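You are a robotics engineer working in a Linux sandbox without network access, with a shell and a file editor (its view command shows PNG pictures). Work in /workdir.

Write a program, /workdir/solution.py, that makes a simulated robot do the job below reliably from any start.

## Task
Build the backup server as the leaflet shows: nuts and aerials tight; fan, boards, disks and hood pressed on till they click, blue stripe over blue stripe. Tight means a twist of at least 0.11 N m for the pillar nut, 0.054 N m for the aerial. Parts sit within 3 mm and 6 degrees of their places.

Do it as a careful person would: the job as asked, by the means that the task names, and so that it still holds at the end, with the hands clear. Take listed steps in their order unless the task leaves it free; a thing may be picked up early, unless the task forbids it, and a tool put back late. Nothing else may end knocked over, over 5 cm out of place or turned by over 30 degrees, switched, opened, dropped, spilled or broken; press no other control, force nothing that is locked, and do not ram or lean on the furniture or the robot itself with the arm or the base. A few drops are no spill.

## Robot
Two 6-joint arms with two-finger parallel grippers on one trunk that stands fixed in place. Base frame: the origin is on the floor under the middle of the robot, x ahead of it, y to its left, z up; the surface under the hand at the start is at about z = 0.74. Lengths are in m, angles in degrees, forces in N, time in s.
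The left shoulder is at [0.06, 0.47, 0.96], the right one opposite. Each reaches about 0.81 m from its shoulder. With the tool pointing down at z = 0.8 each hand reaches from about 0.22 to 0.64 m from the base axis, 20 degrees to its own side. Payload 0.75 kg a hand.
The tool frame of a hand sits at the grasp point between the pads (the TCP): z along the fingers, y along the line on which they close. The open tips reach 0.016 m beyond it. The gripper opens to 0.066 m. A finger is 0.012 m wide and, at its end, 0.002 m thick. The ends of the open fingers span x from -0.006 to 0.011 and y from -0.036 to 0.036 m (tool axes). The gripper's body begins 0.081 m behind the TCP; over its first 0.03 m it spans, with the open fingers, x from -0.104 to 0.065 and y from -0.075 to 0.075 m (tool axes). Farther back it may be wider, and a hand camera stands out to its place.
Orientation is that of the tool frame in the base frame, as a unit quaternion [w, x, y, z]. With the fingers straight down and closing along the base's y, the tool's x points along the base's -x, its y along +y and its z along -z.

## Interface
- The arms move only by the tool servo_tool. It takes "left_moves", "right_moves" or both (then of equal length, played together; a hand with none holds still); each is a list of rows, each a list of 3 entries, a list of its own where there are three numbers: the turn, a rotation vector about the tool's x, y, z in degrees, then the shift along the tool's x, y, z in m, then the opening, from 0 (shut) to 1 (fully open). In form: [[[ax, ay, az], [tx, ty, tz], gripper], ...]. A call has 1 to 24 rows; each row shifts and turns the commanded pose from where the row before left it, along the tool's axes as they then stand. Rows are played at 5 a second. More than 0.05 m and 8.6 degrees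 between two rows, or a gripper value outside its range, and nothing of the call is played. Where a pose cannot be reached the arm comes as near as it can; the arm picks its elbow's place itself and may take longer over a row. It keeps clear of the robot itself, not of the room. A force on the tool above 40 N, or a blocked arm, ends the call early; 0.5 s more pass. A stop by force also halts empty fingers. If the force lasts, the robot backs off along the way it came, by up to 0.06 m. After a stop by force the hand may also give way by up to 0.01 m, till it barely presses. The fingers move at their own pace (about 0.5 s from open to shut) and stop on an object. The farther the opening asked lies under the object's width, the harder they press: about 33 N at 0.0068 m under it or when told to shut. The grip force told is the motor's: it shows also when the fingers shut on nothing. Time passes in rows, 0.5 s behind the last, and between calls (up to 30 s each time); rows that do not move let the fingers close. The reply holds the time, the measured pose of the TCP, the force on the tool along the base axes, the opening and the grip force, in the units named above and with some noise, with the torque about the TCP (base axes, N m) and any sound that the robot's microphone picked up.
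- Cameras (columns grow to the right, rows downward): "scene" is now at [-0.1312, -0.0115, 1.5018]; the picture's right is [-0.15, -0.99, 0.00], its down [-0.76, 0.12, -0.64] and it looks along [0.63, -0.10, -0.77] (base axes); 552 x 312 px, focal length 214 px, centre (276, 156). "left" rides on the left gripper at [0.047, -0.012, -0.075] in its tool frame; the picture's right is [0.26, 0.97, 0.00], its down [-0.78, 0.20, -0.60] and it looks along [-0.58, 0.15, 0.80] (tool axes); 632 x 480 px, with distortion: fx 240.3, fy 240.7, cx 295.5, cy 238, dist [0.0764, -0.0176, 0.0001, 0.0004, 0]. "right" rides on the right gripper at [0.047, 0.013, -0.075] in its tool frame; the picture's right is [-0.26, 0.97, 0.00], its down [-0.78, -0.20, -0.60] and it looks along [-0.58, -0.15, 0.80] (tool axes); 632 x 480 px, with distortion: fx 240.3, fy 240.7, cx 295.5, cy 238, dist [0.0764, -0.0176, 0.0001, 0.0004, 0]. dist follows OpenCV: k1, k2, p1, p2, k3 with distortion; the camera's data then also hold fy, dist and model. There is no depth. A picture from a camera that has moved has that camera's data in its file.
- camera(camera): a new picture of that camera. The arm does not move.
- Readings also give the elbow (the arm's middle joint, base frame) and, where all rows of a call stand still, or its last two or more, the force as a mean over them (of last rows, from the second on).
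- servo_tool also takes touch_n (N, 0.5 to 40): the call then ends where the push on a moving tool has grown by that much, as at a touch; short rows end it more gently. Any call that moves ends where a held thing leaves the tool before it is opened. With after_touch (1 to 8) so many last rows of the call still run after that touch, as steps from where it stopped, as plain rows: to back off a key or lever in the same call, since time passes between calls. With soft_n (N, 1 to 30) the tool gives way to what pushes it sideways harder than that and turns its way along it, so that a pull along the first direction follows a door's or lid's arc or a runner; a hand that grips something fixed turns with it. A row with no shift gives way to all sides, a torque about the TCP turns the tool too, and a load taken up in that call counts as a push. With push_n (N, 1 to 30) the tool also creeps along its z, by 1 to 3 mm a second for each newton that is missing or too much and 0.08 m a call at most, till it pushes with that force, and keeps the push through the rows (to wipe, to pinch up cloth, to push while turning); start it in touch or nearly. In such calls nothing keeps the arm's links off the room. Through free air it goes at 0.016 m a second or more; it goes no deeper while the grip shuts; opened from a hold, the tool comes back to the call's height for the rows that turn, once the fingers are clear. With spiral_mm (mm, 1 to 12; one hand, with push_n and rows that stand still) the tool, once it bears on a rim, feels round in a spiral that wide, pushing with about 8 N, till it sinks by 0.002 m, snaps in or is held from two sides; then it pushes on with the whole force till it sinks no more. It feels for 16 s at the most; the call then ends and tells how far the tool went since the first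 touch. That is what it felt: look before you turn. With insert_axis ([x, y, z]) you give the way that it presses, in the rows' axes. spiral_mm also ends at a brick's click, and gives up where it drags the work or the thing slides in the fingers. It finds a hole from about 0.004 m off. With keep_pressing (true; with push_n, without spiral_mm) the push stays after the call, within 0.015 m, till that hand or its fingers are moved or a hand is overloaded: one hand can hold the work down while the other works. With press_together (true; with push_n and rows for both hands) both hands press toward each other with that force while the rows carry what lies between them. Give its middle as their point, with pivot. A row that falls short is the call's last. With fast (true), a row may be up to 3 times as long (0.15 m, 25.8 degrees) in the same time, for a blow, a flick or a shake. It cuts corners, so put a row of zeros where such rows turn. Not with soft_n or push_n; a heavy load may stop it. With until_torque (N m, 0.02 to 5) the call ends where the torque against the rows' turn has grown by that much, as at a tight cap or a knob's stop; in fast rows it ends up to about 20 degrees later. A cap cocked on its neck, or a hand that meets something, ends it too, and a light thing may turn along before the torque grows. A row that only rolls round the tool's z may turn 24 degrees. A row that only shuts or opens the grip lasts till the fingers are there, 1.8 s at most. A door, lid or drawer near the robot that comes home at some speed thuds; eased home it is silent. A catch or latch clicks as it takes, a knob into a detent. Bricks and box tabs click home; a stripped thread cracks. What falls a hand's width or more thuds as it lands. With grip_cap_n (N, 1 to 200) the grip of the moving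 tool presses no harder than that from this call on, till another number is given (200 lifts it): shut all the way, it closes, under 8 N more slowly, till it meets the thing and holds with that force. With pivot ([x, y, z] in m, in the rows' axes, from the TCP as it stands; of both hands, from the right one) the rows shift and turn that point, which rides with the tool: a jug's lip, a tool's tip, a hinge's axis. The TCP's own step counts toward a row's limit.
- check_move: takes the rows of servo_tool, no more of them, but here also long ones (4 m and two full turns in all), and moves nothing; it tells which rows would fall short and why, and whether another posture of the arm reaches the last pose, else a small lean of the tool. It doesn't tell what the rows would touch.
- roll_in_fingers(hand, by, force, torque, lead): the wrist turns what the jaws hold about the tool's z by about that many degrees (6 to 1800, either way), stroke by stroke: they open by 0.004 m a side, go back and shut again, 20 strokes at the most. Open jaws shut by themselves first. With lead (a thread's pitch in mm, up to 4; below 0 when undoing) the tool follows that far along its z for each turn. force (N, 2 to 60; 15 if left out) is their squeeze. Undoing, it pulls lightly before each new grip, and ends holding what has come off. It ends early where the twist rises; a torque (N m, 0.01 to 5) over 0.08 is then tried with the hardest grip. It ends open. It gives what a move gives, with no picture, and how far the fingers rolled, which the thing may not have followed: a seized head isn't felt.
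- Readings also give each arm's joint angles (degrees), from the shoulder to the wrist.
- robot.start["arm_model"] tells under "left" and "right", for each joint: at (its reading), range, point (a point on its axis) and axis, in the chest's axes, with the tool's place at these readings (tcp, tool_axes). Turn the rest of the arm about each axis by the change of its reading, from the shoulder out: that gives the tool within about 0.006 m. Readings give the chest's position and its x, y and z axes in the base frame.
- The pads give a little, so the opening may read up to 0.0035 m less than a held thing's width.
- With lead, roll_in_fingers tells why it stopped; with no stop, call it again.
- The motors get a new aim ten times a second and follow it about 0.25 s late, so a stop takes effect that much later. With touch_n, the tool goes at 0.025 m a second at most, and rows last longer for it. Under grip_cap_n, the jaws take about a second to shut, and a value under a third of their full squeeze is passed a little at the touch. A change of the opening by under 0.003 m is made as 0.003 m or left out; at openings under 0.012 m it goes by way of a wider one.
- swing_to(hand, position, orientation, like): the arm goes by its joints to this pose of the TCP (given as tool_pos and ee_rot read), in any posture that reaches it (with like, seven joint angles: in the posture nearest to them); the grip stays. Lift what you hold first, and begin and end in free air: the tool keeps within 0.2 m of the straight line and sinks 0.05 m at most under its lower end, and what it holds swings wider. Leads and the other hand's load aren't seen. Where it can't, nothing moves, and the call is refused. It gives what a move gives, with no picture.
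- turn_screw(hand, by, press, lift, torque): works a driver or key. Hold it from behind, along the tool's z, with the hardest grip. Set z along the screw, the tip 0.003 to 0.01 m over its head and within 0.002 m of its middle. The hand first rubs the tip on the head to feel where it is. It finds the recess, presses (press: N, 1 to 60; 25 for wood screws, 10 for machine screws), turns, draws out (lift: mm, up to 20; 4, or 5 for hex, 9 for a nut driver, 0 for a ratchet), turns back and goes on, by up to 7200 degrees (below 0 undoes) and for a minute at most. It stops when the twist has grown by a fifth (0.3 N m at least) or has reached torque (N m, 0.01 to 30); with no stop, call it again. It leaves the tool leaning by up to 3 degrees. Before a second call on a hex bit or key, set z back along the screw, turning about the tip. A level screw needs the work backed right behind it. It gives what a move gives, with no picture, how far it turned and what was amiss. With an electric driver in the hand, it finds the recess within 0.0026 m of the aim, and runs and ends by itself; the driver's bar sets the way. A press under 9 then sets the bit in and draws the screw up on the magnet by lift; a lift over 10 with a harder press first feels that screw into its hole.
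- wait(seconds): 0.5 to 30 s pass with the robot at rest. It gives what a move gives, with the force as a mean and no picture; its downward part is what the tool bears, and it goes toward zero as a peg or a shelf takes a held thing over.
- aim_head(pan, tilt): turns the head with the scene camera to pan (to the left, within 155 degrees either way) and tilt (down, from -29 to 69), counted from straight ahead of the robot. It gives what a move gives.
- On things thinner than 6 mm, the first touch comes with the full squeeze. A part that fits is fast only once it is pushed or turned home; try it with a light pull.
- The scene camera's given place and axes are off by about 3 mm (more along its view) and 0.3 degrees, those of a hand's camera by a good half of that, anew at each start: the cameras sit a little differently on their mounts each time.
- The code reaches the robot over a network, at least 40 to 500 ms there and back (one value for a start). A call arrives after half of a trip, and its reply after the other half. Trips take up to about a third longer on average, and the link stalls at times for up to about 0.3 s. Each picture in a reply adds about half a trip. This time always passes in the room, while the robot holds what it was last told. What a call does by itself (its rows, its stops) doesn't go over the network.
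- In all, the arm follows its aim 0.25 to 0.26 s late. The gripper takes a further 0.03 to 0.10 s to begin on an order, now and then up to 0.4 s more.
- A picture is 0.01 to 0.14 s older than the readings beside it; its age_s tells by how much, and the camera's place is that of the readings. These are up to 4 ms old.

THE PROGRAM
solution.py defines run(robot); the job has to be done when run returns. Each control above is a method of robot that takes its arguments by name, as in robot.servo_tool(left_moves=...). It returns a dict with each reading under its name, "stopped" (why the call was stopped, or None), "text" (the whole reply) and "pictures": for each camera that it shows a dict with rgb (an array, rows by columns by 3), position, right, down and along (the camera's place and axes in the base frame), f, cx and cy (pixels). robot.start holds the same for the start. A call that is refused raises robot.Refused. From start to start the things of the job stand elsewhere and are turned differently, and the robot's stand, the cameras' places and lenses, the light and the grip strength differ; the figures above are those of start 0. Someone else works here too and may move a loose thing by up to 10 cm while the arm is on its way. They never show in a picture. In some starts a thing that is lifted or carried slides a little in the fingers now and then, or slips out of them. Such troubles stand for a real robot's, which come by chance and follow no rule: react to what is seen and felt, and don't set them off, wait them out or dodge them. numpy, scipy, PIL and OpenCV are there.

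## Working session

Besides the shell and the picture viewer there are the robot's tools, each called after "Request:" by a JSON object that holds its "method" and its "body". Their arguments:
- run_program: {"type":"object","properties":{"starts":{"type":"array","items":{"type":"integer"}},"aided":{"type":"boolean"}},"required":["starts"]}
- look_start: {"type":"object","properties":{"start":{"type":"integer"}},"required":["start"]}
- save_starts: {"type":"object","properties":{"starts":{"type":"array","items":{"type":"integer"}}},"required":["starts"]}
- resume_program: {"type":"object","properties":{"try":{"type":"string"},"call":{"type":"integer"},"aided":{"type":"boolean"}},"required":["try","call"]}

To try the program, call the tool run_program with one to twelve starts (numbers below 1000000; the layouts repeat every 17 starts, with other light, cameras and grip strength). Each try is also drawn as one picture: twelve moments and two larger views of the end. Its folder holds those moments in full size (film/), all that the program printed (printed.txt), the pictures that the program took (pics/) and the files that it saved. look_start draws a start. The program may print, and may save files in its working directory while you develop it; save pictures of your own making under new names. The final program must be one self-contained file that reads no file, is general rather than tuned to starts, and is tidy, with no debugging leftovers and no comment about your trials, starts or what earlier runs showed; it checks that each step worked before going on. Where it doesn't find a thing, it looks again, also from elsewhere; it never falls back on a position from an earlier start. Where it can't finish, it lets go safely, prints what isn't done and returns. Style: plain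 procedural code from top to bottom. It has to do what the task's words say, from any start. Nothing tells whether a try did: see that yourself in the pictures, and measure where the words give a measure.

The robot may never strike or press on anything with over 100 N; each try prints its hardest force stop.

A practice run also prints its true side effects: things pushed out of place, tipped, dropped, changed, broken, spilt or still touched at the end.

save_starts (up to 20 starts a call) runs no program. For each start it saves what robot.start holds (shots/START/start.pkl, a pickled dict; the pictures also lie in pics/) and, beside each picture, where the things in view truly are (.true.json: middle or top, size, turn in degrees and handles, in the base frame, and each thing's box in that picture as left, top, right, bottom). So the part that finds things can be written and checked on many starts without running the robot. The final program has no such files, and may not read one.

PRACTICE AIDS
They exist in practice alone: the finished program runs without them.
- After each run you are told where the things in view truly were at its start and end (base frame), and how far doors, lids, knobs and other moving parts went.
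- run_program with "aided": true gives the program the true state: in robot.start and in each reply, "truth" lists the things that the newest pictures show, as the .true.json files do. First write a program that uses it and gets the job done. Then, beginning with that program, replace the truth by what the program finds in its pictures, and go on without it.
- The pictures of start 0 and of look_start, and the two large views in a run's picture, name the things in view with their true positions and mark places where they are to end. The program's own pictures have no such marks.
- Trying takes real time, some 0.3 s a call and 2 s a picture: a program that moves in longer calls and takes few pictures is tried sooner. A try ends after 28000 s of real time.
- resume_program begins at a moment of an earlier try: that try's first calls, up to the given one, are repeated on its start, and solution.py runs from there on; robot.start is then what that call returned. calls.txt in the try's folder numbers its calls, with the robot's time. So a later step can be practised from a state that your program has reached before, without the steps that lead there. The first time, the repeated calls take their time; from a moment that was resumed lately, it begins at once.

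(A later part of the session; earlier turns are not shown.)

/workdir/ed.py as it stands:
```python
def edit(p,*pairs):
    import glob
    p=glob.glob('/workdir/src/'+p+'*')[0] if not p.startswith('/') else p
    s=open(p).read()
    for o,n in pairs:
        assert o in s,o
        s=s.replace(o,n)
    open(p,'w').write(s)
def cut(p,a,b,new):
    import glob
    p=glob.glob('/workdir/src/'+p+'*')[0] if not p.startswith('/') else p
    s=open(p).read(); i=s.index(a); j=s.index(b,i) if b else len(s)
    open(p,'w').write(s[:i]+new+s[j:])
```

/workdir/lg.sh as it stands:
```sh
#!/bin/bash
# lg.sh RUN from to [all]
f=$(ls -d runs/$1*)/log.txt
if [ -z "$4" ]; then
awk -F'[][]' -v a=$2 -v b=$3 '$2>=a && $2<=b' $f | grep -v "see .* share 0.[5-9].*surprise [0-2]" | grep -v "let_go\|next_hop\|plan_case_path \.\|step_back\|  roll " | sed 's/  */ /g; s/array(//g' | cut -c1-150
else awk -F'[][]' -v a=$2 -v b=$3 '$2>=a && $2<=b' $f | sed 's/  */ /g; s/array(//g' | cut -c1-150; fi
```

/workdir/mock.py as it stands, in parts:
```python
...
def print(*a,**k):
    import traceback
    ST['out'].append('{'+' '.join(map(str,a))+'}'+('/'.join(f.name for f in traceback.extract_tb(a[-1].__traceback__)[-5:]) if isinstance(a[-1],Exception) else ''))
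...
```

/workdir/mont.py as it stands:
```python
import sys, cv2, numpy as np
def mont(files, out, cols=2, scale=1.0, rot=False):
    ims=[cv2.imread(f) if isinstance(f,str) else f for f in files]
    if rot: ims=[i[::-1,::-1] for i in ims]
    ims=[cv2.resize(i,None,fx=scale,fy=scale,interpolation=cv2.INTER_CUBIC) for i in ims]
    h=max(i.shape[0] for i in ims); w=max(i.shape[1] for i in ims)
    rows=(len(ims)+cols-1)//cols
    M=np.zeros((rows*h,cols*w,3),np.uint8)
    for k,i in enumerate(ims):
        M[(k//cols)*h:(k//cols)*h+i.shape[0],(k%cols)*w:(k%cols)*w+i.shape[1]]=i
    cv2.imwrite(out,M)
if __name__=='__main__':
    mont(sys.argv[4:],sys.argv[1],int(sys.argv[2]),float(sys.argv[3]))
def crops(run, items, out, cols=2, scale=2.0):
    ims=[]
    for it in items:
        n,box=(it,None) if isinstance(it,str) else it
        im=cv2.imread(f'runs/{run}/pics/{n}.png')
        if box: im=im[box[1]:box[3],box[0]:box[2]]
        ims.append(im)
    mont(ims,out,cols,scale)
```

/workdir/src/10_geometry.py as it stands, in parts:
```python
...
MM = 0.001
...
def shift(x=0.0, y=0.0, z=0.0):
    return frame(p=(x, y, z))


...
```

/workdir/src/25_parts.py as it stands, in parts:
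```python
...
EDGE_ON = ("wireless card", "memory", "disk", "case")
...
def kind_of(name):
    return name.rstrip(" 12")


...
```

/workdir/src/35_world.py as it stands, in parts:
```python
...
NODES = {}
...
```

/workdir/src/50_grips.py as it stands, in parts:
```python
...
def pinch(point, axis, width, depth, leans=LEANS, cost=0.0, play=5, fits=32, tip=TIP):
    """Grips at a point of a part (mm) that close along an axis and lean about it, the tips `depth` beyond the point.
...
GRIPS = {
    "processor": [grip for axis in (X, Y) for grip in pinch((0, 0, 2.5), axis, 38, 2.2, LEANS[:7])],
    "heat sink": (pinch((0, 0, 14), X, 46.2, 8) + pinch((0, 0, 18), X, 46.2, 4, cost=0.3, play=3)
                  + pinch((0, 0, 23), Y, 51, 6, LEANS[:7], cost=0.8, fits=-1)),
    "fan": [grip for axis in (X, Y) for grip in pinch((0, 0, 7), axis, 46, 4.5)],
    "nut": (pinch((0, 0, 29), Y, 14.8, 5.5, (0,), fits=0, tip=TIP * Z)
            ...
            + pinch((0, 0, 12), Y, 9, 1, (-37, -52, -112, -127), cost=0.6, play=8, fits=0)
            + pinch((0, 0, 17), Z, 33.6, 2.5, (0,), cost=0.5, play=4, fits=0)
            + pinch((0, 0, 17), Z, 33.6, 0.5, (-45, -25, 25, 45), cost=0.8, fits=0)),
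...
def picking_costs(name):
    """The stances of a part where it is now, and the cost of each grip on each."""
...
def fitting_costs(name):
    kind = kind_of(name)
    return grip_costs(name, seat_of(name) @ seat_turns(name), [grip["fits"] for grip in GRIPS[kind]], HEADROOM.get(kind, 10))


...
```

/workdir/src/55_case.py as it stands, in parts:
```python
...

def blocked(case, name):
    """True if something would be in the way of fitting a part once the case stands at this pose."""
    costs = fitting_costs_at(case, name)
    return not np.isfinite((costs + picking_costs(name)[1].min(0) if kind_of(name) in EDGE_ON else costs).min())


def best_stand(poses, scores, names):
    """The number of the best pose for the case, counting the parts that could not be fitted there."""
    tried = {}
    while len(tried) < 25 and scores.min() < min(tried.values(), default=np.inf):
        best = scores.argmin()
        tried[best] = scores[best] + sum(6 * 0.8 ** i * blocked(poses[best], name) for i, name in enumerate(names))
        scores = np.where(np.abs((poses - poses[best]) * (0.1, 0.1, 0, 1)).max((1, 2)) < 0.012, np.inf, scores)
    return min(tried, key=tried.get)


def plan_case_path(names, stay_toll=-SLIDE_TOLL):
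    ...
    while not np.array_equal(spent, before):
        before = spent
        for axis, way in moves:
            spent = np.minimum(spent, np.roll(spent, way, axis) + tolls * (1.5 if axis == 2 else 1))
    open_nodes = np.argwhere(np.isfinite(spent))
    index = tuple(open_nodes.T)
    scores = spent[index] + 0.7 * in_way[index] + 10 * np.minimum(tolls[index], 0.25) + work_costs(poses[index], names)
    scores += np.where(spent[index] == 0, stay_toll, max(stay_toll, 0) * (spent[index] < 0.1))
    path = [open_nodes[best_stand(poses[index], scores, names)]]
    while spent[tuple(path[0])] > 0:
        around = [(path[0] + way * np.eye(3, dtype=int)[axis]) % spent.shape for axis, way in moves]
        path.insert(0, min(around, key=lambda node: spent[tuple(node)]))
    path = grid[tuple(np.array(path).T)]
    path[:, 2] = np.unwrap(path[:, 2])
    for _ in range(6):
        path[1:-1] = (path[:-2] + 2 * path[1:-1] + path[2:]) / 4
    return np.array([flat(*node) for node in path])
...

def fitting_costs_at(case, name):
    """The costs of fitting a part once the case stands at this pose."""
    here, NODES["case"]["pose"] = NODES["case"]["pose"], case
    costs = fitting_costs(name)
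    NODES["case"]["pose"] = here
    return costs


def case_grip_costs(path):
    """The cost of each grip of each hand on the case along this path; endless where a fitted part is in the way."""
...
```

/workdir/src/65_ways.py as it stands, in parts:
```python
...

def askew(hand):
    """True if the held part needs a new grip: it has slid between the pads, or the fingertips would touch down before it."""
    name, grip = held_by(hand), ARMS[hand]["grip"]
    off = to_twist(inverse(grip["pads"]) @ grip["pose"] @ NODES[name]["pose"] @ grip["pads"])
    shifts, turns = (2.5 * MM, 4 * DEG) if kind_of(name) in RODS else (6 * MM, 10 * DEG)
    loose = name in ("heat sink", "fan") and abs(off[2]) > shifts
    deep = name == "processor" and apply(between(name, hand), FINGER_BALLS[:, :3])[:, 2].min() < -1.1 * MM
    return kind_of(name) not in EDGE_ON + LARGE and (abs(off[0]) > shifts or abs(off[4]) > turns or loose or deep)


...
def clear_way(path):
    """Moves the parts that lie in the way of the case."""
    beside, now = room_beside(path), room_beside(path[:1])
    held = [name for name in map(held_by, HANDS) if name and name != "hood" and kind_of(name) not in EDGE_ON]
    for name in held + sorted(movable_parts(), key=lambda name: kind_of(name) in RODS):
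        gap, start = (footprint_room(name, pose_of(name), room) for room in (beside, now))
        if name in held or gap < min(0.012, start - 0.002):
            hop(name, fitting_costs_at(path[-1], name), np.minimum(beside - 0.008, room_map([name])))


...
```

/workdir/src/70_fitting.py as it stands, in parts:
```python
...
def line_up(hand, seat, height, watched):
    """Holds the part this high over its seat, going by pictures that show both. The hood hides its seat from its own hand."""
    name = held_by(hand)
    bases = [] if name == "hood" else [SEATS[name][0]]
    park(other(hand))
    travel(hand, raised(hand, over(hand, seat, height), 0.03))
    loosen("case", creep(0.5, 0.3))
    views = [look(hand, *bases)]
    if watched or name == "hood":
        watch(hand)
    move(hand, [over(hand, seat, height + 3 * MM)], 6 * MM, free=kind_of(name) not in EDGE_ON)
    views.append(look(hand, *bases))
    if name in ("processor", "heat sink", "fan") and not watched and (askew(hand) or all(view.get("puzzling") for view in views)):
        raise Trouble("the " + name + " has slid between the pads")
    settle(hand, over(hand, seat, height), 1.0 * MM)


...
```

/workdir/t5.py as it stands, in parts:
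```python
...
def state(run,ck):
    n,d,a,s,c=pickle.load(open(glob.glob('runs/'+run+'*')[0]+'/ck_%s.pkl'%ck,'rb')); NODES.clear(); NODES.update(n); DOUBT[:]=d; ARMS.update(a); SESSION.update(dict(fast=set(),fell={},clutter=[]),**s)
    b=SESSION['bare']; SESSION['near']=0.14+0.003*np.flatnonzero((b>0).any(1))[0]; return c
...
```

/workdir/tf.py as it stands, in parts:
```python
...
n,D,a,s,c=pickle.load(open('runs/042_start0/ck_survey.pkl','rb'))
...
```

```bash
cd /workdir; grep -l "no grip leads" runs/0[5-7]*/log.txt runs/059*/printed.txt 2>/dev/null; for s in 132 149 166 183 81 64; do f=$(ls -d runs/0[5-7]*_start$s 2>/dev/null | tail -1); [ -n "$f" ] && { echo $f; grep -h "pick .* nut\|draw_case done\|PRINT" $f/log.txt | cut -c1-150 | head -12; }; done; cat src/15_kinematics.py
```

```text
runs/050_start61/log.txt
runs/054_start71/log.txt
runs/054_start72/log.txt
runs/054_start78/log.txt
runs/063_start146/log.txt
runs/067_start165/log.txt
runs/071_start186/log.txt
runs/072_start200/log.txt
runs/059_start124/printed.txt
runs/060_start132
[51] pick left nut 1 [437  46 744 175  82] lean -38 w 15 at [ 0.  0. 28.]
[64] PRINT Setback with the processor: the nut 1 is not where it was
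[92] pick left nut 1 [ 430   47  744 -179   81] lean -38 w 15 at [ 0.  0. 28.]
[151]    draw_case done 46s (array([-2.6, -6.7,  0. , -0. , -0. , -0.5]), 'true [0.443, 0.108, 0.757] yaw 27.0 tilt 0 est-true [3. 3. 0.]')
[223] pick left nut 1 [297  63 740 -90   0] lean 0 w 15 at [ 0.  0. 29.]
[332] pick left nut 2 [628  46 745 -30  84] lean -127 w 9 at [ 0.  0. 12.]
[352] pick left nut 2 [321 189 748  90  84] lean -44 w 15 at [ 0.  0. 28.]
[375] pick left nut 2 [322 211 740  60   0] lean 0 w 15 at [ 0.  0. 29.]
[722] PRINT Setback with the hood: the hood is not where it was
[775]    draw_case done 33s (array([-0.4, -2.3, -0. , -0. , -0. , -0.2]), 'true [0.452, 0.072, 0.757] yaw 32.0 tilt 0 est-true [4. 3. 0.]')
[1018] PRINT The server is built.
runs/063_start149
[52] pick left nut 1 [437  45 744 175  82] lean -38 w 15 at [ 0.  0. 28.]
[57] PRINT Setback with the processor: the nut 1 is not where it was
[115]    draw_case done 37s (array([ 0.4,  1.5, -0. ,  0. ,  0. ,  0.3]), 'true [0.46, 0.108, 0.757] yaw 26.0 tilt 0 est-true [3. 1. 0.]')
[189] pick left nut 1 [327  69 745  27  80] lean -67 w 15 at [ 0.  0. 28.]
[214] pick left nut 1 [ 310   92  740 -120    0] lean 0 w 15 at [ 0.  0. 29.]
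[368] pick left nut 2 [629  45 746 -95  85] lean -127 w 9 at [ 0.  0. 12.]
[390] pick left nut 2 [321 190 748  90  85] lean -44 w 15 at [ 0.  0. 28.]
[413] pick left nut 2 [321 211 740  60   0] lean 0 w 15 at [ 0.  0. 29.]
[854]    draw_case done 33s (array([ 3.8,  0.1, -0. , -0. ,  0. ,  0.4]), 'true [0.46, 0.075, 0.757] yaw 30.0 tilt 0 est-true [4. 2. 0.]')
[1097] PRINT The server is built.
runs/067_start166
[52] pick left nut 1 [436  45 744 175  82] lean -38 w 15 at [ 0.  0. 28.]
[105]    draw_case done 37s (array([-0.1, -2.7, -0. ,  0. ,  0. , -0.1]), 'true [0.442, 0.103, 0.757] yaw 26.0 tilt 0 est-true [3. 1. 0.]')
[158] pick left nut 1 [295  66 740 -90   0] lean 0 w 15 at [ 0.  0. 29.]
[268] pick left nut 2 [628  43 745 -95  85] lean -127 w 9 at [ 0.  0. 12.]
[289] pick left nut 2 [319 177 748  92  84] lean -44 w 15 at [ 0.  0. 28.]
[311] pick left nut 2 [321 199 740  60   0] lean 0 w 15 at [ 0.  0. 29.]
[903] PRINT The server is built.
runs/071_start183
[43] PRINT Setback with the processor: the heat sink is not where it was
[91] pick left nut 1 [436  47 744 174  81] lean -38 w 15 at [ 0.  0. 28.]
[146]    draw_case done 39s (array([-0. , -2.9, -0. , -0. ,  0. , -0.1]), 'true [0.45, 0.104, 0.757] yaw 26.0 tilt 0 est-true [3. 3. 0.]')
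[196] pick left nut 1 [ 308   78  740 -150    0] lean 0 w 15 at [ 0.  0. 29.]
[316] pick left nut 2 [628  46 745 -30  84] lean -127 w 9 at [ 0.  0. 12.]
[340] pick left nut 2 [342 210 748 180  84] lean -52 w 15 at [ 0.  0. 28.]
[362] pick left nut 2 [320 210 740  60   0] lean 0 w 15 at [ 0.  0. 29.]
[719]    draw_case done 44s (array([10. , -0.7, -0. , -0. ,  0. ,  1.7]), 'true [0.455, 0.065, 0.757] yaw 37.0 tilt 0 est-true [4. 3. 0.]')
[960] PRINT The server is built.
runs/057_start81
[52] pick left nut 1 [437  46 744 174  82] lean -38 w 15 at [ 0.  0. 28.]
[108]    draw_case done 44s (array([ 0.4, -2.1,  0. ,  0. , -0. , -0.2]), 'true [0.442, 0.102, 0.757] yaw 26.0 tilt 0 est-true [3. 3. 0.]')
[163] pick left nut 1 [298  63 740 -90   0] lean 0 w 15 at [ 0.  0. 29.]
[272] pick left nut 2 [628  46 745 -30  84] lean -127 w 9 at [ 0.  0. 12.]
[293] pick left nut 2 [321 190 747  90  84] lean -44 w 15 at [ 0.  0. 28.]
[316] pick left nut 2 [320 212 740  60   0] lean 0 w 15 at [ 0.  0. 29.]
[887] PRINT The server is built.
runs/050_start64
[39] pick left nut 1 [437  45 744 174  83] lean -44 w 15 at [ 0.  0. 28.]
[89]    draw_case done 44s (array([-1.4, -2.3,  0. , -0. , -0. , -0.3]), 'true [0.444, 0.103, 0.757] yaw 26.0 tilt 0 est-true [3. 1. 0.]')
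[136] pick left nut 1 [297  63 740 -90   0] lean 0 w 15 at [ 0.  0. 29.]
[236] pick left nut 2 [628  44 745 -30  84] lean -127 w 9 at [ 0.  0. 12.]
[259] pick left nut 2 [320 189 747  89  84] lean -44 w 15 at [ 0.  0. 28.]
[283] pick left nut 2 [320 210 740  60   0] lean 0 w 15 at [ 0.  0. 29.]
[574]    draw_case done 54s (array([ 3.2,  0.7, -0. , -0. ,  0. ,  1.4]), 'true [0.464, 0.065, 0.757] yaw 33.0 tilt 0 est-true [3. 1. 0.]')
[814] PRINT The server is built.


# ---------------------------------------------------------------- the arm's build

SHOULDERS = {"left": np.array([0.06, 0.47, 0.96]), "right": np.array([0.06, -0.47, 0.96])}
JOINT_SIGNS = {"left": np.array([-1, 1, 1, -1, 1, -1]), "right": np.ones(6)}
JOINT_AXES = (Z, Y, Y, Z, Y, Z)
LINKS = ((0, 0, 0), (0, 0, 0), (0.0595, 0, 0.3), (0, 0, 0.3), (0, 0, 0), (0, 0, 0))
UPPER_ARM, ELBOW_OFFSET, FOREARM, HAND_LENGTH = np.hypot(0.0595, 0.3), np.arctan2(0.0595, 0.3), 0.3, 0.1998
JOINT_LOW = np.array([-150, -70, 33, -125, 12, -168]) * DEG
JOINT_HIGH = np.array([150, 68, 160, 125, 120, 168]) * DEG
STIFFNESS = np.array([43, 265, 227, 42, 45, 10.4])
REACH, GIVE = 0.593, 5 * DEG
DOWN = np.diag([-1.0, 1, -1])


def joint_frames(hand, joints):
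    frames = [frame(p=SHOULDERS[hand])]
    for axis, link, angle in zip(JOINT_AXES, LINKS, joints):
        frames.append(frames[-1] @ frame(turn(axis, angle), link))
    return frames[1:]


def tool_pose(hand, joints):
    return joint_frames(hand, joints)[-1] @ shift(z=HAND_LENGTH)


def jacobian(hand, joints):
    """Shift and turn of the TCP (base axes) for a turn of each joint."""
    frames = joint_frames(hand, joints)
    tcp = apply(frames[-1], HAND_LENGTH * Z)
    axes = np.array([T[:3, :3] @ axis for T, axis in zip(frames, JOINT_AXES)])
    return np.r_[np.cross(axes, tcp - [T[:3, 3] for T in frames]).T, axes.T]


def joints_for(hand, pose):
    """Joint angles for one pose of the tool or for an array of poses."""
    wrist = pose[..., :3, 3] - HAND_LENGTH * pose[..., :3, 2] - SHOULDERS[hand]
    bend = np.arccos(np.clip((norm(wrist) ** 2 - UPPER_ARM ** 2 - FOREARM ** 2) / (2 * UPPER_ARM * FOREARM), -1, 1))
    upper = (np.arctan2(norm(wrist[..., :2]), wrist[..., 2])
             - np.arctan2(FOREARM * np.sin(bend), UPPER_ARM + FOREARM * np.cos(bend)))
    waist = np.arctan2(wrist[..., 1], wrist[..., 0])
    rest = np.swapaxes(turn(Z, waist) @ turn(Y, upper + bend), -1, -2) @ pose[..., :3, :3]
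    return np.stack([waist, upper - ELBOW_OFFSET, bend + ELBOW_OFFSET, np.arctan2(rest[..., 1, 2], rest[..., 0, 2]),
                     np.arccos(np.clip(rest[..., 2, 2], -1, 1)), np.arctan2(rest[..., 2, 1], -rest[..., 2, 0])], -1)


def within_reach(hand, pose, pivot=np.zeros(3)):
    """Leans poses that are just out of reach a little about a point of the tool, which brings the wrist nearer."""
    centre, lever = pose[..., :3, :3] @ pivot + pose[..., :3, 3], pose[..., :3, :3] @ (-HAND_LENGTH * Z - pivot)
    out = centre + lever - SHOULDERS[hand]
    axis = np.cross(unit(out), lever)
    lean = unit(axis) * np.clip((norm(out) - REACH) / (norm(axis) + 1e-9), 0, GIVE)[..., None]
    R = Rotation.from_rotvec(lean.reshape(-1, 3)).as_matrix().reshape(lean.shape + (3,))
    return frame(R, centre - (R @ centre[..., None])[..., 0]) @ pose


def joint_room(joints):
    """How far the joint nearest to a limit is from it; below zero, the posture is out of reach."""
    return np.minimum(joints - JOINT_LOW, JOINT_HIGH - joints).min(-1)
```

```bash
cd /workdir; cat > t20.py <<'E'
exec(open('t5.py').read())
import sys,time
base=list(GRIPS['nut'])
for extra in ([], pinch((0,0,9),Y,9,1,(-131,),cost=0.9,play=8,fits=0), pinch((0,0,10),Y,9,0.5,(-134,),cost=0.9,play=8,fits=0), pinch((0,0,10),Y,9,0.5,(-131,-136),cost=0.9,play=12,fits=0)):
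  GRIPS['nut']=base+extra; print(len(extra))
  for ck in ('setback3','setback5','setback7'):
    state('072_start200',ck)
    out=[]
    def rep():
        t=time.time(); p,c=picking_costs('nut 2'); out.append('min %.2f n %d (%.2fs)'%(c.min(),np.isfinite(c).sum(),time.time()-t))
    rep()
    here=NODES['case']['pose'].copy(); NODES['case']['pose']=shift(0,0,-1)@here; rep(); NODES['case']['pose']=here
    print('  ',ck,out)
E
python3 t20.py; grep -n "nut" src/25_parts.py; sed -n 1,60p src/42_room.py
```

```text
047_start51 661 case 0.50 229 [ 0.9  2.9  1.6  0.4 -0.  -0.3] [0.2 0.3 0.4 0.3 0.2 0.2]
   hood 0.49 309 [-0.5  0.8  1.8  0.9 -0.3 -0. ]
047_start51 681 case 0.50 236 [ 0.5  3.5  1.7  0.4  0.1 -0.1] [0.2 0.3 0.4 0.3 0.2 0.2]
   hood 0.48 317 [-0.1  1.   1.8  0.7 -0.4 -0. ]
047_start54 666 case 0.75 148 [-0.1  0.5 -0.5  0.2 -0.1 -0. ] [0.1 0.2 0.5 0.2 0.2 0.1]
   hood 0.62 302 [ 0.7  0.9 -0.  -0.  -0.  -0.2]
047_start54 780 hood 0.65 286 [ 0.9 -0.   1.  -1.  -0.5 -0.5] [0.2 0.4 0.4 0.2 0.2 0.1]
0
   setback3 ['min inf n 0 (0.13s)', 'min 1.95 n 1 (0.13s)']
   setback5 ['min inf n 0 (0.14s)', 'min inf n 0 (0.14s)']
   setback7 ['min inf n 0 (0.13s)', 'min 1.96 n 1 (0.13s)']
2
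   setback3 ['min 2.19 n 4 (0.13s)', 'min 1.60 n 9 (0.13s)']
   setback5 ['min 1.76 n 3 (0.13s)', 'min 1.60 n 9 (0.14s)']
   setback7 ['min 2.36 n 3 (0.15s)', 'min 1.60 n 9 (0.15s)']
2
   setback3 ['min 2.29 n 2 (0.14s)', 'min 1.63 n 8 (0.14s)']
   setback5 ['min inf n 0 (0.14s)', 'min 1.63 n 7 (0.13s)']
   setback7 ['min inf n 0 (0.14s)', 'min 1.64 n 8 (0.13s)']
4
   setback3 ['min 2.12 n 8 (0.15s)', 'min 1.60 n 23 (0.15s)']
   setback5 ['min 1.73 n 8 (0.14s)', 'min 1.60 n 21 (0.14s)']
   setback7 ['min 2.25 n 5 (0.14s)', 'min 1.61 n 24 (0.14s)']
70:    "nut": rod(0, 0, 4.5, 0.2, 22.5, "brass") + rod(0, 0, 7.4, 22.5, 33.6, "brass"),
95:    "nut 1": ("case", at(-33, -44, 26)),
96:    "nut 2": ("case", at(-33, 44, 26)),
107:RODS = ("nut", "aerial")


# ---------------------------------------------------------------- room to move

DECK_FRONT, DECK_TOP = 0.185, 0.836
TIP = np.array([3.3, 0, 16.66]) * MM


def finger_balls():
    """Points on a finger with its pad in y = 0, each with the margin that it is to keep."""
    shares = np.array([0, 0.04, 0.09, 0.15, 0.22, 0.3, 0.4, 0.52, 0.65, 0.8, 1])[:, None]
    edges = (((8.6, 0), (25.5, 1)), ((-1.9, 0), (-24, 5)), ((8.6, 2), (21, 30)), ((-1.9, 2), (-22, 30)), ((3.3, 2), (0, 30)),
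             ((3.3, 0), (0, 0)))
    balls = [np.array([*tip, 16.7, 0]) + shares * (np.array([*root, -45, 2]) - [*tip, 16.7, 0]) for tip, root in edges]
    return np.vstack(balls + [(x, y, z, 7) for x in (-22, 0, 24) for y in (8, 24) for z in (-51, -64, -77)]) * MM


def body_balls():
    """The rail of the fingers, the camera before it, the block behind it, and the wrist."""
    rail = [(x, y, -95, 16) for x in (-14, 0, 14) for y in np.linspace(-64, 64, 9)]
    camera = [(x, y, -84, 13) for x in (38, 54) for y in (-13, 13)]
    block = [(x, y, z, 16) for x in (-93, -74, -55) for y in (-15, 0, 15) for z in (-95, -114)]
    return np.array(rail + camera + block + [(0, 0, -130, 40), (0, 0, -165, 48), (0, 0, -200, 55)], float) * MM


FINGER_BALLS, BODY_BALLS = finger_balls(), body_balls()


def hand_balls(width):
    return np.vstack([(FINGER_BALLS + (0, width / 2, 0, 0)) * (1, side, 1, 1) for side in SIDES] + [BODY_BALLS])


def balls_of(name):
    """Points all over a thing, in its own frame."""
    shape = shape_of(name)
    if "balls" not in shape:
        points = np.vstack([shape["points"]] + [solid_corners(solid) for solid in shape["solids"]])
        pitch = norm(shape["high"] - shape["low"]) / 22
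        points = points[np.unique(np.round(points / pitch), axis=0, return_index=True)[1]]
        shape["balls"] = np.c_[points, np.zeros(len(points))]
    return shape["balls"]


def moved_balls(pose, balls):
    return np.c_[apply(pose, balls[:, :3]), balls[:, 3]]


def shape_gaps(shape, points, within):
    """How far points lie outside a shape; exact only where that is less than `within`."""
    gaps = np.maximum(shape["low"] - points, points - shape["high"]).max(-1)
    near = gaps < within
    gaps[near] = np.maximum.reduceat(points[near] @ shape["planes"][:, :3].T + shape["planes"][:, 3], shape["first"], axis=1).min(1)
    return gaps


def clearance(poses, balls, but=(), table=True, enough=0.03):
    """For each pose, the least gap between these balls and the room, leaving out some things and what rides on them."""
    points = np.einsum("...ij,bj->...bi", poses[..., :3, :3], balls[:, :3]) + poses[..., None, :3, 3]
    x, z = points[..., 0], points[..., 2]
    gaps = np.minimum(np.maximum(x - DECK_FRONT, z - DECK_TOP), 0.8 * (SESSION.get("far", 1) - x) + 0.55 * (z - TABLE_Z))
```

```bash
cd /workdir; PYTHONPATH=. python3 - <<'E'
from ed import *
edit('50',('''            + pinch((0, 0, 17), Z, 33.6, 2.5''','''            + pinch((0, 0, 9), Y, 9, 1, (-131,), cost=0.9, play=8, fits=0)
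            + pinch((0, 0, 17), Z, 33.6, 2.5'''))
edit('55',('''def blocked(case, name):
    """True if something would be in the way of fitting a part once the case stands at this pose."""
    costs = fitting_costs_at(case, name)
    return not np.isfinite((costs + picking_costs(name)[1].min(0) if kind_of(name) in EDGE_ON else costs).min())


def best_stand(poses, scores, names):''','''def with_case_at(pose, costs_of, name):
    """What these costs for a part come to once the case stands at this pose."""
    here, NODES["case"]["pose"] = NODES["case"]["pose"], pose
    costs = costs_of(name)
    NODES["case"]["pose"] = here
    return costs


def blocked(case, name, loose):
    """True if something would be in the way of taking or fitting a part once the case stands at this pose."""
    fitting = with_case_at(case, fitting_costs, name)
    picking = 0 if name in loose else with_case_at(case, picking_costs, name)[1].min(0)
    return not np.isfinite((fitting + (picking if kind_of(name) in EDGE_ON else np.min(picking))).min())


def best_stand(poses, scores, names, loose):'''),
('blocked(poses[best], name) for','blocked(poses[best], name, loose) for'),
('best_stand(poses[index], scores, names)]','best_stand(poses[index], scores, names, loose)]'),
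('''def fitting_costs_at(case, name):
    """The costs of fitting a part once the case stands at this pose."""
    here, NODES["case"]["pose"] = NODES["case"]["pose"], case
    costs = fitting_costs(name)
    NODES["case"]["pose"] = here
    return costs


''',''))
edit('65',('fitting_costs_at(path[-1], name)','with_case_at(path[-1], fitting_costs, name)'),
('def askew(hand):','def askew(hand, depth=1.1 * MM):'),('[:, 2].min() < -1.1 * MM','[:, 2].min() < -depth'))
edit('70',('(askew(hand) or all','(askew(hand, 3 * MM) or all'))
E
grep -n "fitting_costs_at" -r src exp *.py | grep -v "solution\|clean_v1"; cat allmock.sh; for a in "190 160 178" "192 75 96" "194 432 438" "194 645 665" "195 175 193" "195 490 508" "196 31 39" "196 616 633" "199 285 291" "200 158 163" "201 161 178"; do set -- $a; echo "== $1"; ./lg.sh 072_start$1 $2 $3 | grep -v CHECKP | cut -c1-150 | tail -9;  ./lg.sh 072_start$1 $3 $(($3+70)) | grep "find_.* done" | head -2; done
```

```text
export OMP_NUM_THREADS=1 OPENBLAS_NUM_THREADS=1
(python3 mock.py 23 0 1 2 3 4 5 7 8 > /tmp/a.txt 2>&1 &  python3 mock.py 9 10 11 12 13 14 15 16 > /tmp/b.txt 2>&1; wait; cat /tmp/a.txt /tmp/b.txt); python3 -c "
from mont import mont
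mont([f'/tmp/plan{s}.png' for s in (0,1,2,3,4,5,23,7,8,9,10,11,12,13,14,15,16)],'v/a.png',4,0.9)"
== 190
[173] pick done 19s ('F [-1.3 -1.6 19.8] T [0.27 0.83 0.01] w 14.3 sq 33', [ 1.5, 0. , 4.4, -0. , 0.3, -0. ]))
[175] held nut 1 [-0.1 -0. 4.8 -0. -1.6 0.1] true [0.382, -0.19, 0.771] yaw 11.0 tilt 82 est-true [ 2. 3. -0.]
[175] put right [ 423 -131 744 165 82]
[176] <servo_tool> stopped in row 5 (right hand): the held thing left the tool; the commanded pose is now the measured one ['stopped in row 5 (right h
[177] lose nut 1
[177] PRINT Setback with the nut 1: the nut 1 is not where it was
[207] find_small done 1s (None, [ 388., -168., 744.]), np.float64(0.14), 'true [0.388, -0.153, 0.747] yaw 27.0 tilt 82 est-true [ 1. 2. -0.]')
== 192
[78] draw_case done 38s ([-130.6, -104.9, 0. , 0. , 0. , 66.4]), 'true [0.569, -0.02, 0.757] yaw -66.0 tilt 0 est-true [ 4. -1. 0.]')
[78] draw_case .
[78] pick right case [573 -21 740 -66 0] lean 40 w 10 at [-79. 0. 16.]
[89] pick done 12s ('F [-1.4 -0.3 5.9] T [-0.12 0.13 -0.15] w 9.4 sq 34', [ 0.9, -0. , 0.7, -0. , 0.2, 0. ]))
[91] carrying [569.7 -26. 739.8 -54.4 0.1 -0.1] [ 2.1 0.2 0.1 1.4 -0. 2. ] load 3.0 F [ 5.1 8.2 -7.2] T [-0.11 0.12 -0.42] w 9.4 sq 33 true [0.565, -0
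[93] carrying [566.9 -25.6 739.5 -46.3 -0.1 -0.1] [ 2.5 0.7 -0.1 4.3 0. 5.7] load 3.0 F [ 4.1 5.2 -7.7] T [ 0.04 -0.09 -0.46] w 10.4 sq 33 true [0.563
[94] <servo_tool> stopped in row 7 (right hand): the held thing left the tool; the commanded pose is now the measured one ['stopped in row 7 (right ha
[95] lose case
[95] PRINT Setback with the processor: the case is not where it was
[127] find_large done 0s (None, [569., -28., 740.]), np.float64(1.0), 'true [0.563, -0.026, 0.757] yaw -46.0 tilt 0 est-true [ 6. -2. 0.]')
== 194
[432] BUILT nut 2 True calls 143 real 161 true [0.365, 0.129, 0.783] yaw -29.0 tilt 0 est-true [5. 4. 0.]
[432] pick left fan [322 196 740 -7 0] lean 0 w 46 at [0. 0. 7.]
[437] see fan False share 0.08 n 178 surprise 3.6 [-1.2 -4.3 0.1 -0.2 -0. 1.2]
[437] see fan False share 0.17 n 178 surprise 2.2 [ 3.2 -4.1 -0. 0. -0. 3.2]
[437] see fan False share 0.17 n 177 surprise 2.0 [14.1 -3.5 0.1 0.1 -0. 3.3]
[437] lose fan
[437] PRINT Setback with the fan: the fan is not where it was
[465] find_small done 1s (None, [337., 289., 740.]), np.float64(1.0), 'true [0.334, 0.283, 0.746] yaw -94.0 tilt 0 est-true [ 3. 6. -0.]')
== 194
[660] carrying [469.3 32.1 738.9 -9. -0.4 0.8] [-1.4 0.2 0.4 0.7 0.9 4.7] load 3.0 F [-6.9 7.9 0.1] T [ 0.1 0.18 -0.54] w 3.4 sq 34 true [0.465, 0.027
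[662] see case True share 0.26 n 390 surprise 1.1 [ 2.6 0.2 -0.6 0.4 1.2 2.5]
[662] see case False share 0.27 n 360 surprise 0.2 [ 0.1 -0.1 -0. 0. -0. 0.1]
[662] carrying [467.2 6.6 739.5 7.1 -1.1 0.8] [-1.2 0.4 0.5 0.8 -0.3 2.1] load 3.0 F [ 5.7 -5.6 -7.7] T [ 0.09 0.11 -0.46] w 3.0 sq 33 true [0.463, 0.
[664] see case False share 0.13 n 283 surprise 3.8 [-8.8 -0.8 -0. -1.3 -3.7 -8.2]
[664] see case False share 0.31 n 304 surprise 3.5 [-12.1 1.3 -0.1 0. -0.5 -10.5]
[664] see case False share 0.31 n 306 surprise 2.5 [-12.1 1.2 -0.1 -0. -0.5 -10.5]
[664] lose case
[664] PRINT Setback with the hood: the case is not where it was
[697] find_large done 0s (None, [463., 1., 740.]), np.float64(1.0), 'true [0.456, -0.004, 0.757] yaw 22.0 tilt 0 est-true [7. 5. 0.]')
== 195
[192] lose nut 1
[192] MISSED nut 1 wanted 14.8 F [ 0.1 -1.1 20.1] T [-0.17 0.09 0.04] w 0.0 sq 24
[192] PRINT Setback with the nut 1: the nut 1 is not where it was
[223] find_small done 1s (None, [398., -75., 745.]), np.float64(0.12), 'true [0.385, -0.088, 0.747] yaw -36.0 tilt 83 est-true [ 3. -1. -0.]')
== 195
[499] push to 5.3 2N -> [-1.8 1.8 6. ] [-0.1 -0.3 0.2] F [-2.7 2. 5.1] T [-0.09 -0.06 0.05] w 14.5 sq 33
[500] push to 4.5 2N -> [-1.2 0.3 6.3] [ 0.1 -0.3 0.1] F [-3.2 3.4 4.8] T [-0.07 -0.01 -0.01] w 14.5 sq 33
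[503] push to 5.3 2N -> [0.2 1.2 3.7] [ 0.2 0.3 -0.2] F [-0.2 1.2 -0.2] T [ 0.04 -0.14 0. ] w 14.5 sq 33
[504] push to 2.2 2N -> [0.1 0.9 3.5] [-0.2 -0. -0.2] F [-2.3 2.3 7.7] T [ 0.04 -0.12 0. ] w 14.5 sq 33
[504] start_thread left [-33 45 26 -90 0]
[505] push to 3.5 0N -> [0. 1. 3.6] [-0.1 0.1 -0.2] F [-3.3 2.8 6.1] T [-0.09 0.05 -0.05] w 14.5 sq 33
[506] <servo_tool> stopped in row 5 (left hand): the held thing left the tool; the commanded pose is now the measured one ['stopped in row 5 (left han
[507] lose nut 2
[507] PRINT Setback with the nut 2: the nut 2 is not where it was
[535] find_small done 1s ('case', [384., 140., 769.]), np.float64(1.0), 'true [0.417, 0.062, 0.783] yaw -124.0 tilt 0 est-true [-33. 78. 2.]')
== 196
[31] plan_case_path done 23s 
[31] pick left heat sink [ 302 137 740 -105 0] lean 0 w 46 at [ 0. 0. 14.]
[35] see heat sink False share 0.19 n 589 surprise 2.6 [-2.3 -1.8 0.1 0. 0.1 0.9]
[35] see heat sink False share 0.29 n 543 surprise 3.0 [-9.6 -2. 0.6 0. 0.1 1.5]
[35] see heat sink True share 0.45 n 549 surprise 3.1 [-24.5 -2.5 0.6 0. 0.1 1.5]
[37] see heat sink True share 0.41 n 601 surprise 1.0 [-0.1 0.2 0.1 0.2 -0. 0.1]
[38] PRINT Setback with the processor: the fingers do not get round the heat sink
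[39] plan_case_path done 8s 
[39] pick left heat sink [ 306 161 740 -104 0] lean 0 w 46 at [ 0. 0. 14.]
== 196
[616] BUILT disk 2 True calls 62 real 78 true [0.359, -0.008, 0.787] yaw -104.0 tilt 0 est-true [ 1. -0. 0.]
[616] pick right hood [ 472 -179 740 175 0] lean 16 w 14 at [ 0. 0. 96.]
[628] pick done 11s ('F [1. 0.8 6.1] T [-0.2 0.28 0.06] w 15.5 sq 33', [-0.6, -0. , -0.4, 0. , -0. , 0. ]))
[630] held hood [ 0.2 -0.1 -0.3 -0.1 0.1 0. ] true [0.47, -0.177, 0.82] yaw 175.0 tilt 0 est-true [ 1. -2. -1.]
[630] line_up right [ 0 0 10 0 0] 0.013900000000000001 False
[631] <servo_tool> stopped in row 8 (right hand): the held thing left the tool; the commanded pose is now the measured one ['heard: thud', 'stopped in
[632] lose hood
[632] PRINT Setback with the hood: the hood is not where it was
[663] find_large done 1s (None, [ 473., -180., 740.]), np.float64(1.0), 'true [0.472, -0.179, 0.792] yaw 174.0 tilt 0 est-true [ 1. -1. -0.]')
== 199
[285] BUILT nut 1 True calls 131 real 137 true [0.453, 0.081, 0.783] yaw -149.0 tilt 0 est-true [-5. 2. -0.]
[285] pick left nut 2 [ 247 81 744 -144 82] lean -97 w 15 at [ 0. 0. 28.]
[290] see nut 2 False share 0.01 n 69 surprise 1.4 [-0.1 -1.1 1.4 -0. -0.2 -0.1]
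[290] see nut 2 False share 0.01 n 65 surprise 1.1 [ 0.3 -0.2 3.4 0.2 -0. -0. ]
[290] see nut 2 False share 0.12 n 65 surprise 2.0 [ 2. 4.9 15.3 -1.1 -0.2 0.2]
[290] lose nut 2
[290] PRINT Setback with the nut 2: the nut 2 is not where it was
[318] find_small done 2s (None, [208., 47., 744.]), np.float64(0.14), 'true [0.229, 0.037, 0.747] yaw -159.0 tilt 83 est-true [-6. 2. -0.]')
== 200
[158] BUILT processor True calls 127 real 237 true [0.416, 0.087, 0.76] yaw 26.0 tilt 0 est-true [ 3. 1. -0.]
[158] pick left heat sink [320 258 740 0 0] lean 0 w 46 at [ 0. 0. 14.]
[162] see heat sink False share 0.05 n 586 surprise 1.6 [ 0.6 1.9 0.5 0.1 -0. -0.3]
[162] see heat sink False share 0.07 n 579 surprise 2.3 [1.5 3.5 0.2 0. 0. 4.2]
[162] see heat sink False share 0.12 n 510 surprise 2.6 [-17.9 11.1 0.2 -0. -0. 0.2]
[162] lose heat sink
[162] PRINT Setback with the heat sink: the heat sink is not where it was
[190] find_small done 3s (None, [296., 330., 740.]), np.float64(1.0), 'true [0.293, 0.329, 0.753] yaw -177.0 tilt 0 est-true [ 3. 1. -0.]')
== 201
[161] BUILT processor True calls 130 real 219 true [0.387, 0.057, 0.76] yaw -106.0 tilt 0 est-true [ 2. 4. -0.]
[161] pick left heat sink [393 306 740 92 0] lean 0 w 46 at [ 0. 0. 14.]
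[173] pick done 12s ('F [-1.2 0.8 2.2] T [-0.06 -0.08 -0.03] w 45.1 sq 33', [ 0.8, -0. , -1.2, -0. , 0. , -0. ]))
[175] held heat sink [ 0.6 0. -1.3 0.1 -0.1 -0.1] true [0.393, 0.303, 0.782] yaw 91.0 tilt 0 est-true [-1. 2. -0.]
[175] line_up left [-33 0 22 0 0] 0.014 False
[176] <servo_tool> stopped in row 4 (left hand): the held thing left the tool; the commanded pose is now the measured one ['stopped in row 4 (left han
[177] lose heat sink
[177] PRINT Setback with the heat sink: the heat sink is not where it was
[206] find_small done 4s (None, [388., 315., 740.]), np.float64(1.0), 'true [0.387, 0.312, 0.753] yaw 79.0 tilt 0 est-true [ 1. 3. -0.]')
```

```bash
cd /workdir; ./lg.sh 072_start190 155 175 all; ./lg.sh 072_start195 171 192 all; ./lg.sh 071_start178 165 187 all; cat src/40_arms.py
```

```text
[155] see case True share 0.66 n 819 surprise 0.6 [ 0.2 0. -0.1 -0. -0. -0. ]
[155] see heat sink True share 0.69 n 594 surprise 0.8 [-0.5 1. -0.6 -0.1 -0.2 0.1]
[155] BUILT heat sink True calls 24 real 25 true [0.341, 0.065, 0.775] yaw 178.0 tilt 0 est-true [-1. 0. 0.]
[155] CHECKPOINT done heat sink call 155
[155] next_hop nut 1 . .
[155] next_hop done 18s 
[155] pick right nut 1 [ 383 -172 744 -89 82] lean -82 w 15 at [ 0. 0. 28.]
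[162] see nut 1 True share 0.65 n 53 surprise 1.2 [-0.9 -1.2 -1.5 -0.3 0.3 -0. ]
[164] see nut 1 True share 0.62 n 62 surprise 1.2 [-0.9 -0.2 0. -0.1 0.4 0.1]
[173] pick done 19s ('F [-1.3 -1.6 19.8] T [0.27 0.83 0.01] w 14.3 sq 33', [ 1.5, 0. , 4.4, -0. , 0.3, -0. ]))
[175] see nut 1 True share 0.70 n 37 surprise 2.4 [-0.7 0.3 -2. 0.2 1.9 0. ]
[175] held nut 1 [-0.1 -0. 4.8 -0. -1.6 0.1] true [0.382, -0.19, 0.771] yaw 11.0 tilt 82 est-true [ 2. 3. -0.]
[175] put right [ 423 -131 744 165 82]
[171] see case True share 0.69 n 753 surprise 1.2 [-0.1 -0.3 -0.3 -0. -0. -0. ]
[171] see heat sink True share 0.73 n 594 surprise 0.8 [ 0.7 0.9 -0.4 0.3 0.1 -0. ]
[171] BUILT heat sink True calls 27 real 30 true [0.414, 0.092, 0.775] yaw 33.0 tilt 0 est-true [ 2. -1. 0.]
[171] CHECKPOINT done heat sink call 171
[171] next_hop nut 1 . .
[171] next_hop done 13s 
[171] pick right nut 1 [ 391 -76 745 -175 81] lean -82 w 15 at [ 0. 0. 28.]
[179] see nut 1 True share 0.75 n 57 surprise 1.4 [-0.9 -1.1 0.6 -0.7 0.5 -0. ]
[181] see nut 1 True share 0.72 n 62 surprise 1.0 [-0.2 -0.3 0.1 -0.2 0.4 0.1]
[192] lose nut 1
[192] MISSED nut 1 wanted 14.8 F [ 0.1 -1.1 20.1] T [-0.17 0.09 0.04] w 0.0 sq 24
[192] PRINT Setback with the nut 1: the nut 1 is not where it was
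[192] CHECKPOINT setback2 call 192
[192] step_back
[166] let_go done 1s F [ 2.3 -1.7 -0.3] T [ 0.07 0.08 -0.01] w 56.2 sq 0
[168] see case True share 0.73 n 750 surprise 1.0 [ 0.2 -0.1 -0.3 -0. -0. -0. ]
[168] see heat sink True share 0.77 n 603 surprise 0.6 [ 0.2 -0.5 -0.6 0.3 0. -0. ]
[168] BUILT heat sink True calls 24 real 27 true [0.398, 0.1, 0.775] yaw 33.0 tilt 0 est-true [ 3. -2. 0.]
[168] CHECKPOINT done heat sink call 168
[168] next_hop nut 1 . .
[168] next_hop done 10s 
[168] pick right nut 1 [ 391 -75 744 -177 82] lean -82 w 15 at [ 0. 0. 28.]
[174] see nut 1 True share 0.76 n 58 surprise 1.7 [-0.6 -1.6 1.8 -0.3 -1.2 -0. ]
[176] see nut 1 True share 0.79 n 62 surprise 1.5 [-0.8 -0.4 0.4 -0.2 -0.3 0.1]
[186] lose nut 1
[186] MISSED nut 1 wanted 14.8 F [ 1.4 -0.5 12.8] T [-0.45 -0.97 -0.08] w 0.0 sq 25
[186] PRINT Setback with the nut 1: the nut 1 is not where it was
[186] CHECKPOINT setback2 call 186
[186] step_back


# ---------------------------------------------------------------- moving the arms

# The joints sag under gravity and have a dead band, so each aim is set beyond its goal by both.
SAG = np.array([[0, 0, 0], [-2.5, -2.1, -0.55], [0, -2.0, -0.5], [0, 0, -2.6], [0, 0, -2.6], [0, 0, 0]]) * DEG
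DEAD_BAND = np.array([0.32, 0.15, 0.35, 0.1, 0.07, 0.26]) * DEG
BAND_PER_SAG = np.array([0, 0.55, 0, 0, 0, 0])
FULL_WIDTH = 0.066
LEVERS = np.array([1, 1, 1, 0.05, 0.05, 0.05])

ARMS = {}
SESSION = {}


class Trouble(Exception):
    """A step did not go as it should."""


class OutOfReach(Trouble):
    """A step cannot be done where things now stand."""


def lose(name):
    """Breaks off the step, so that this thing and what it stands on are looked for before the next try."""
    SESSION["astray"] |= {name, root_of(name) if name in NODES else name}
    raise Trouble("the " + name + " is not where it was")


def listen(reply):
    SESSION["heard"] += "".join(line for line in reply.get("text", "").splitlines() if "heard" in line)
    return reply


def take_readings(reply):
    for hand in HANDS:
        joints = np.delete(reply[hand + "_joint angles"], 2) * DEG * JOINT_SIGNS[hand]
        slope = jacobian(hand, joints)[:3] * 0.035 * DEG
        gap = reply[hand + "_tool_pos"] - tool_pose(hand, joints)[:3, 3]
        joints += slope.T @ np.linalg.solve(slope @ slope.T + (0.08 * MM) ** 2 * np.eye(3), gap) * 0.035 * DEG
        ARMS[hand].update(joints=joints, width=reply[hand + "_width"], squeeze=reply[hand + "_grasp_force"],
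                          force=np.array(reply[hand + "_wrist_force"]), torque=np.array(reply[hand + "_wrist_torque"]))
        stand_at(hand, joints)
    return listen(reply)


def sag(hand, joints):
    frames = joint_frames(hand, joints)
    elbow, wrist, tcp = frames[2][:3, 3], frames[3][:3, 3], apply(frames[5], HAND_LENGTH * Z)
    links = np.array([elbow - SHOULDERS[hand], wrist - elbow, tcp - wrist])
    axes = np.array([T[:3, :3] @ axis for T, axis in zip(frames, JOINT_AXES)])
    return (SAG * (axes @ np.cross(links, -Z).T)).sum(1)


def yielding(hand, joints, wrench):
    """How far the aims must lie beyond the joints for the tool to exert this force and torque."""
    return jacobian(hand, joints).T @ wrench / STIFFNESS


def on_part(hand, joints, force):
    """The wrench at the TCP that puts this force on the middle of the held part."""
    held = held_by(hand)
    lever = tool_pose(hand, joints)[:3, :3] @ NODES[held]["pose"][:3, 3] if held else np.zeros(3)
    return np.r_[force, np.cross(lever, force)]


def lead(hand, joints, ways):
    """How far each aim must lie beyond its joint to move it this way (-1 or 1), or to leave it at rest (0)."""
    droop = sag(hand, joints) + yielding(hand, joints, on_part(hand, joints, ARMS[hand]["load"] * Z))
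    low, high = ARMS[hand]["slack"] + ARMS[hand]["drift"] + droop + np.outer((-1, 1), DEAD_BAND + BAND_PER_SAG * np.abs(droop))
    return (high + low) / 2 + ways * np.maximum(high - low, 0) / 2


def check_hold(hand, stopped):
    name = held_by(hand)
    if name and ("left the tool" in (stopped or "") or ARMS[hand]["width"] < 0.2 * ARMS[hand]["grip"]["width"]):
        ARMS[hand]["load"] = 0.0
        SESSION["fell"][name] = flattened(pose_of(name))
        del NODES[name]
        if name == "case":
            note(name, None, SESSION["fell"][name], creep(8, 4))
        lose(name)


def play(hand, rows, aim):
    """Plays rows that end at these joint aims. Gives the reason if the hand was stopped on the way."""
    stopped = None
    while rows and not stopped:
        stopped = take_readings(SESSION["robot"].servo_tool(**{hand + "_moves": rows[:24]}))["stopped"]
        rows = rows[24:]
    ARMS[hand]["aim"] = aim
    if stopped:
        hold_still(hand)
    check_hold(hand, stopped)
    return stopped


def opening_rows(hand, width):
    """The row that brings the fingers to this width while the hand stands still."""
    if width is None:
        return []
    ARMS[hand]["opening"] = float(np.clip(width / FULL_WIDTH, 0, 1))
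    return [[[0, 0, 0], [0, 0, 0], ARMS[hand]["opening"]]]


def set_width(hand, width):
    play(hand, opening_rows(hand, width) * 2, ARMS[hand]["aim"])


def send(hand, aims):
    """Leads the hand through these joint aims."""
    rows = []
    for last, aim in zip([ARMS[hand]["aim"]] + aims, aims):
        whole = to_twist(inverse(tool_pose(hand, last)) @ tool_pose(hand, aim))
        count = 1 + int(max(norm(whole[:3]) / 0.045, norm(whole[3:]) / (8 * DEG), np.abs(aim - last).max() / (9 * DEG)))
        poses = [tool_pose(hand, joints) for joints in np.linspace(last, aim, count + 1)]
        steps = [to_twist(inverse(a) @ b) for a, b in zip(poses, poses[1:])]
        rows += [[(step[3:] / DEG).tolist(), step[:3].tolist(), ARMS[hand]["opening"]] for step in steps]
    return play(hand, rows, aims[-1])


def roll(hand, angle, width=None):
    """Turns the last joint alone to this angle, after bringing the fingers to this width."""
    aim, rows = ARMS[hand]["aim"], opening_rows(hand, width)
    count = 1 + int(abs(angle - aim[5]) / (23 * DEG))
    rows += [[[0, 0, (angle - aim[5]) / count / DEG], [0, 0, 0], ARMS[hand]["opening"]]] * count
    return play(hand, rows, np.r_[aim[:5], angle])


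def ways_between(hand, start, goal):
    return np.sign(goal - start) * (np.abs(goal - start) * norm(jacobian(hand, start).T * LEVERS) > 0.2 * MM)


def aims_between(hand, start, goal, rows):
    """Aims that ease the joints from one posture to another, and rest there for a row."""
    ways = ways_between(hand, start, goal)
    shares = (1 - np.cos(np.linspace(0.5 if rows > 3 else 1.5, np.pi, rows + 1)[1:])) / 2
    return [joints + lead(hand, joints, ways) for joints in start + np.outer(np.r_[shares, 1], goal - start)]


def glide(hand, goal, rows, push=0.0):
    """Moves straight to these joint readings, at the end pushing down with this force if something is in the way."""
    aims = aims_between(hand, ARMS[hand]["joints"], goal, rows)
    if push:
        aims[-1:] = [aims[-1] + yielding(hand, goal, on_part(hand, goal, -push * Z)) * share for share in (0.4, 0.8, 1, 1)]
    return send(hand, aims)


def relax(hand):
    glide(hand, ARMS[hand]["joints"], 1)


def move(hand, stops, pace=0.03, free=True):
    """Moves by way of these joint readings, with this many metres to a row. In free air it learns from its misses."""
    arm, aims = ARMS[hand], []
    for start, goal in zip([arm["joints"]] + stops, stops):
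        way = max(norm(jacobian(hand, (start + goal) / 2)[:3] @ (goal - start)), np.abs(goal - start).max() * 0.3)
        arm["drift"] *= 0.85 * np.exp(-way / 0.1)
        aims += aims_between(hand, start, goal, 2 + int(way / pace))
    if send(hand, aims):
        raise Trouble("the " + hand + " hand met something")
    if free:
        ways, short = ways_between(hand, start, goal), np.clip(goal - arm["joints"], -0.6 * DEG, 0.6 * DEG)
        arm["slack"] += np.where([ways < 0, ways > 0], 0.12 * short, 0.04 * short * np.abs(ways))
        arm["drift"] += 0.4 * short * np.abs(ways)


def settle(hand, goal, tolerance=0.8 * MM, free=True):
    """Brings the joint readings to the goal."""
    for allowed in tolerance * np.linspace(1, 2, 7):
        if norm(jacobian(hand, goal) @ (goal - ARMS[hand]["joints"]) * LEVERS) > allowed:
            move(hand, [goal], 6 * MM, free)


def aim_anew(hand, aim):
    """Sets the joints' aims outright: the sum of many rows strays from them, and a stop loses track of them."""
    pose = tool_pose(hand, aim)
    x, y, z, w = Rotation.from_matrix(pose[:3, :3]).as_quat()
    like = np.insert(aim * JOINT_SIGNS[hand] / DEG, 2, 0)
    try:
        take_readings(SESSION["robot"].swing_to(hand=hand, position=pose[:3, 3].tolist(), orientation=[w, x, y, z], like=like.tolist()))
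    except SESSION["robot"].Refused:
        pass
    ARMS[hand]["aim"] = aim


def hold_still(hand):
    aim_anew(hand, ARMS[hand]["joints"] + lead(hand, ARMS[hand]["joints"], 0))


def wake_arms(robot):
    SESSION.update(robot=robot, heard="", astray=set(), dim=set(), fast=set(), origins={}, fell={}, misses=[], clutter=[])
    note_hands()
    for hand in HANDS:
        ARMS[hand] = dict(opening=1.0, load=0.0, slack=np.zeros((2, 6)), drift=np.zeros(6))
    take_readings(robot.start)
    for hand in HANDS:
        hold_still(hand)
```

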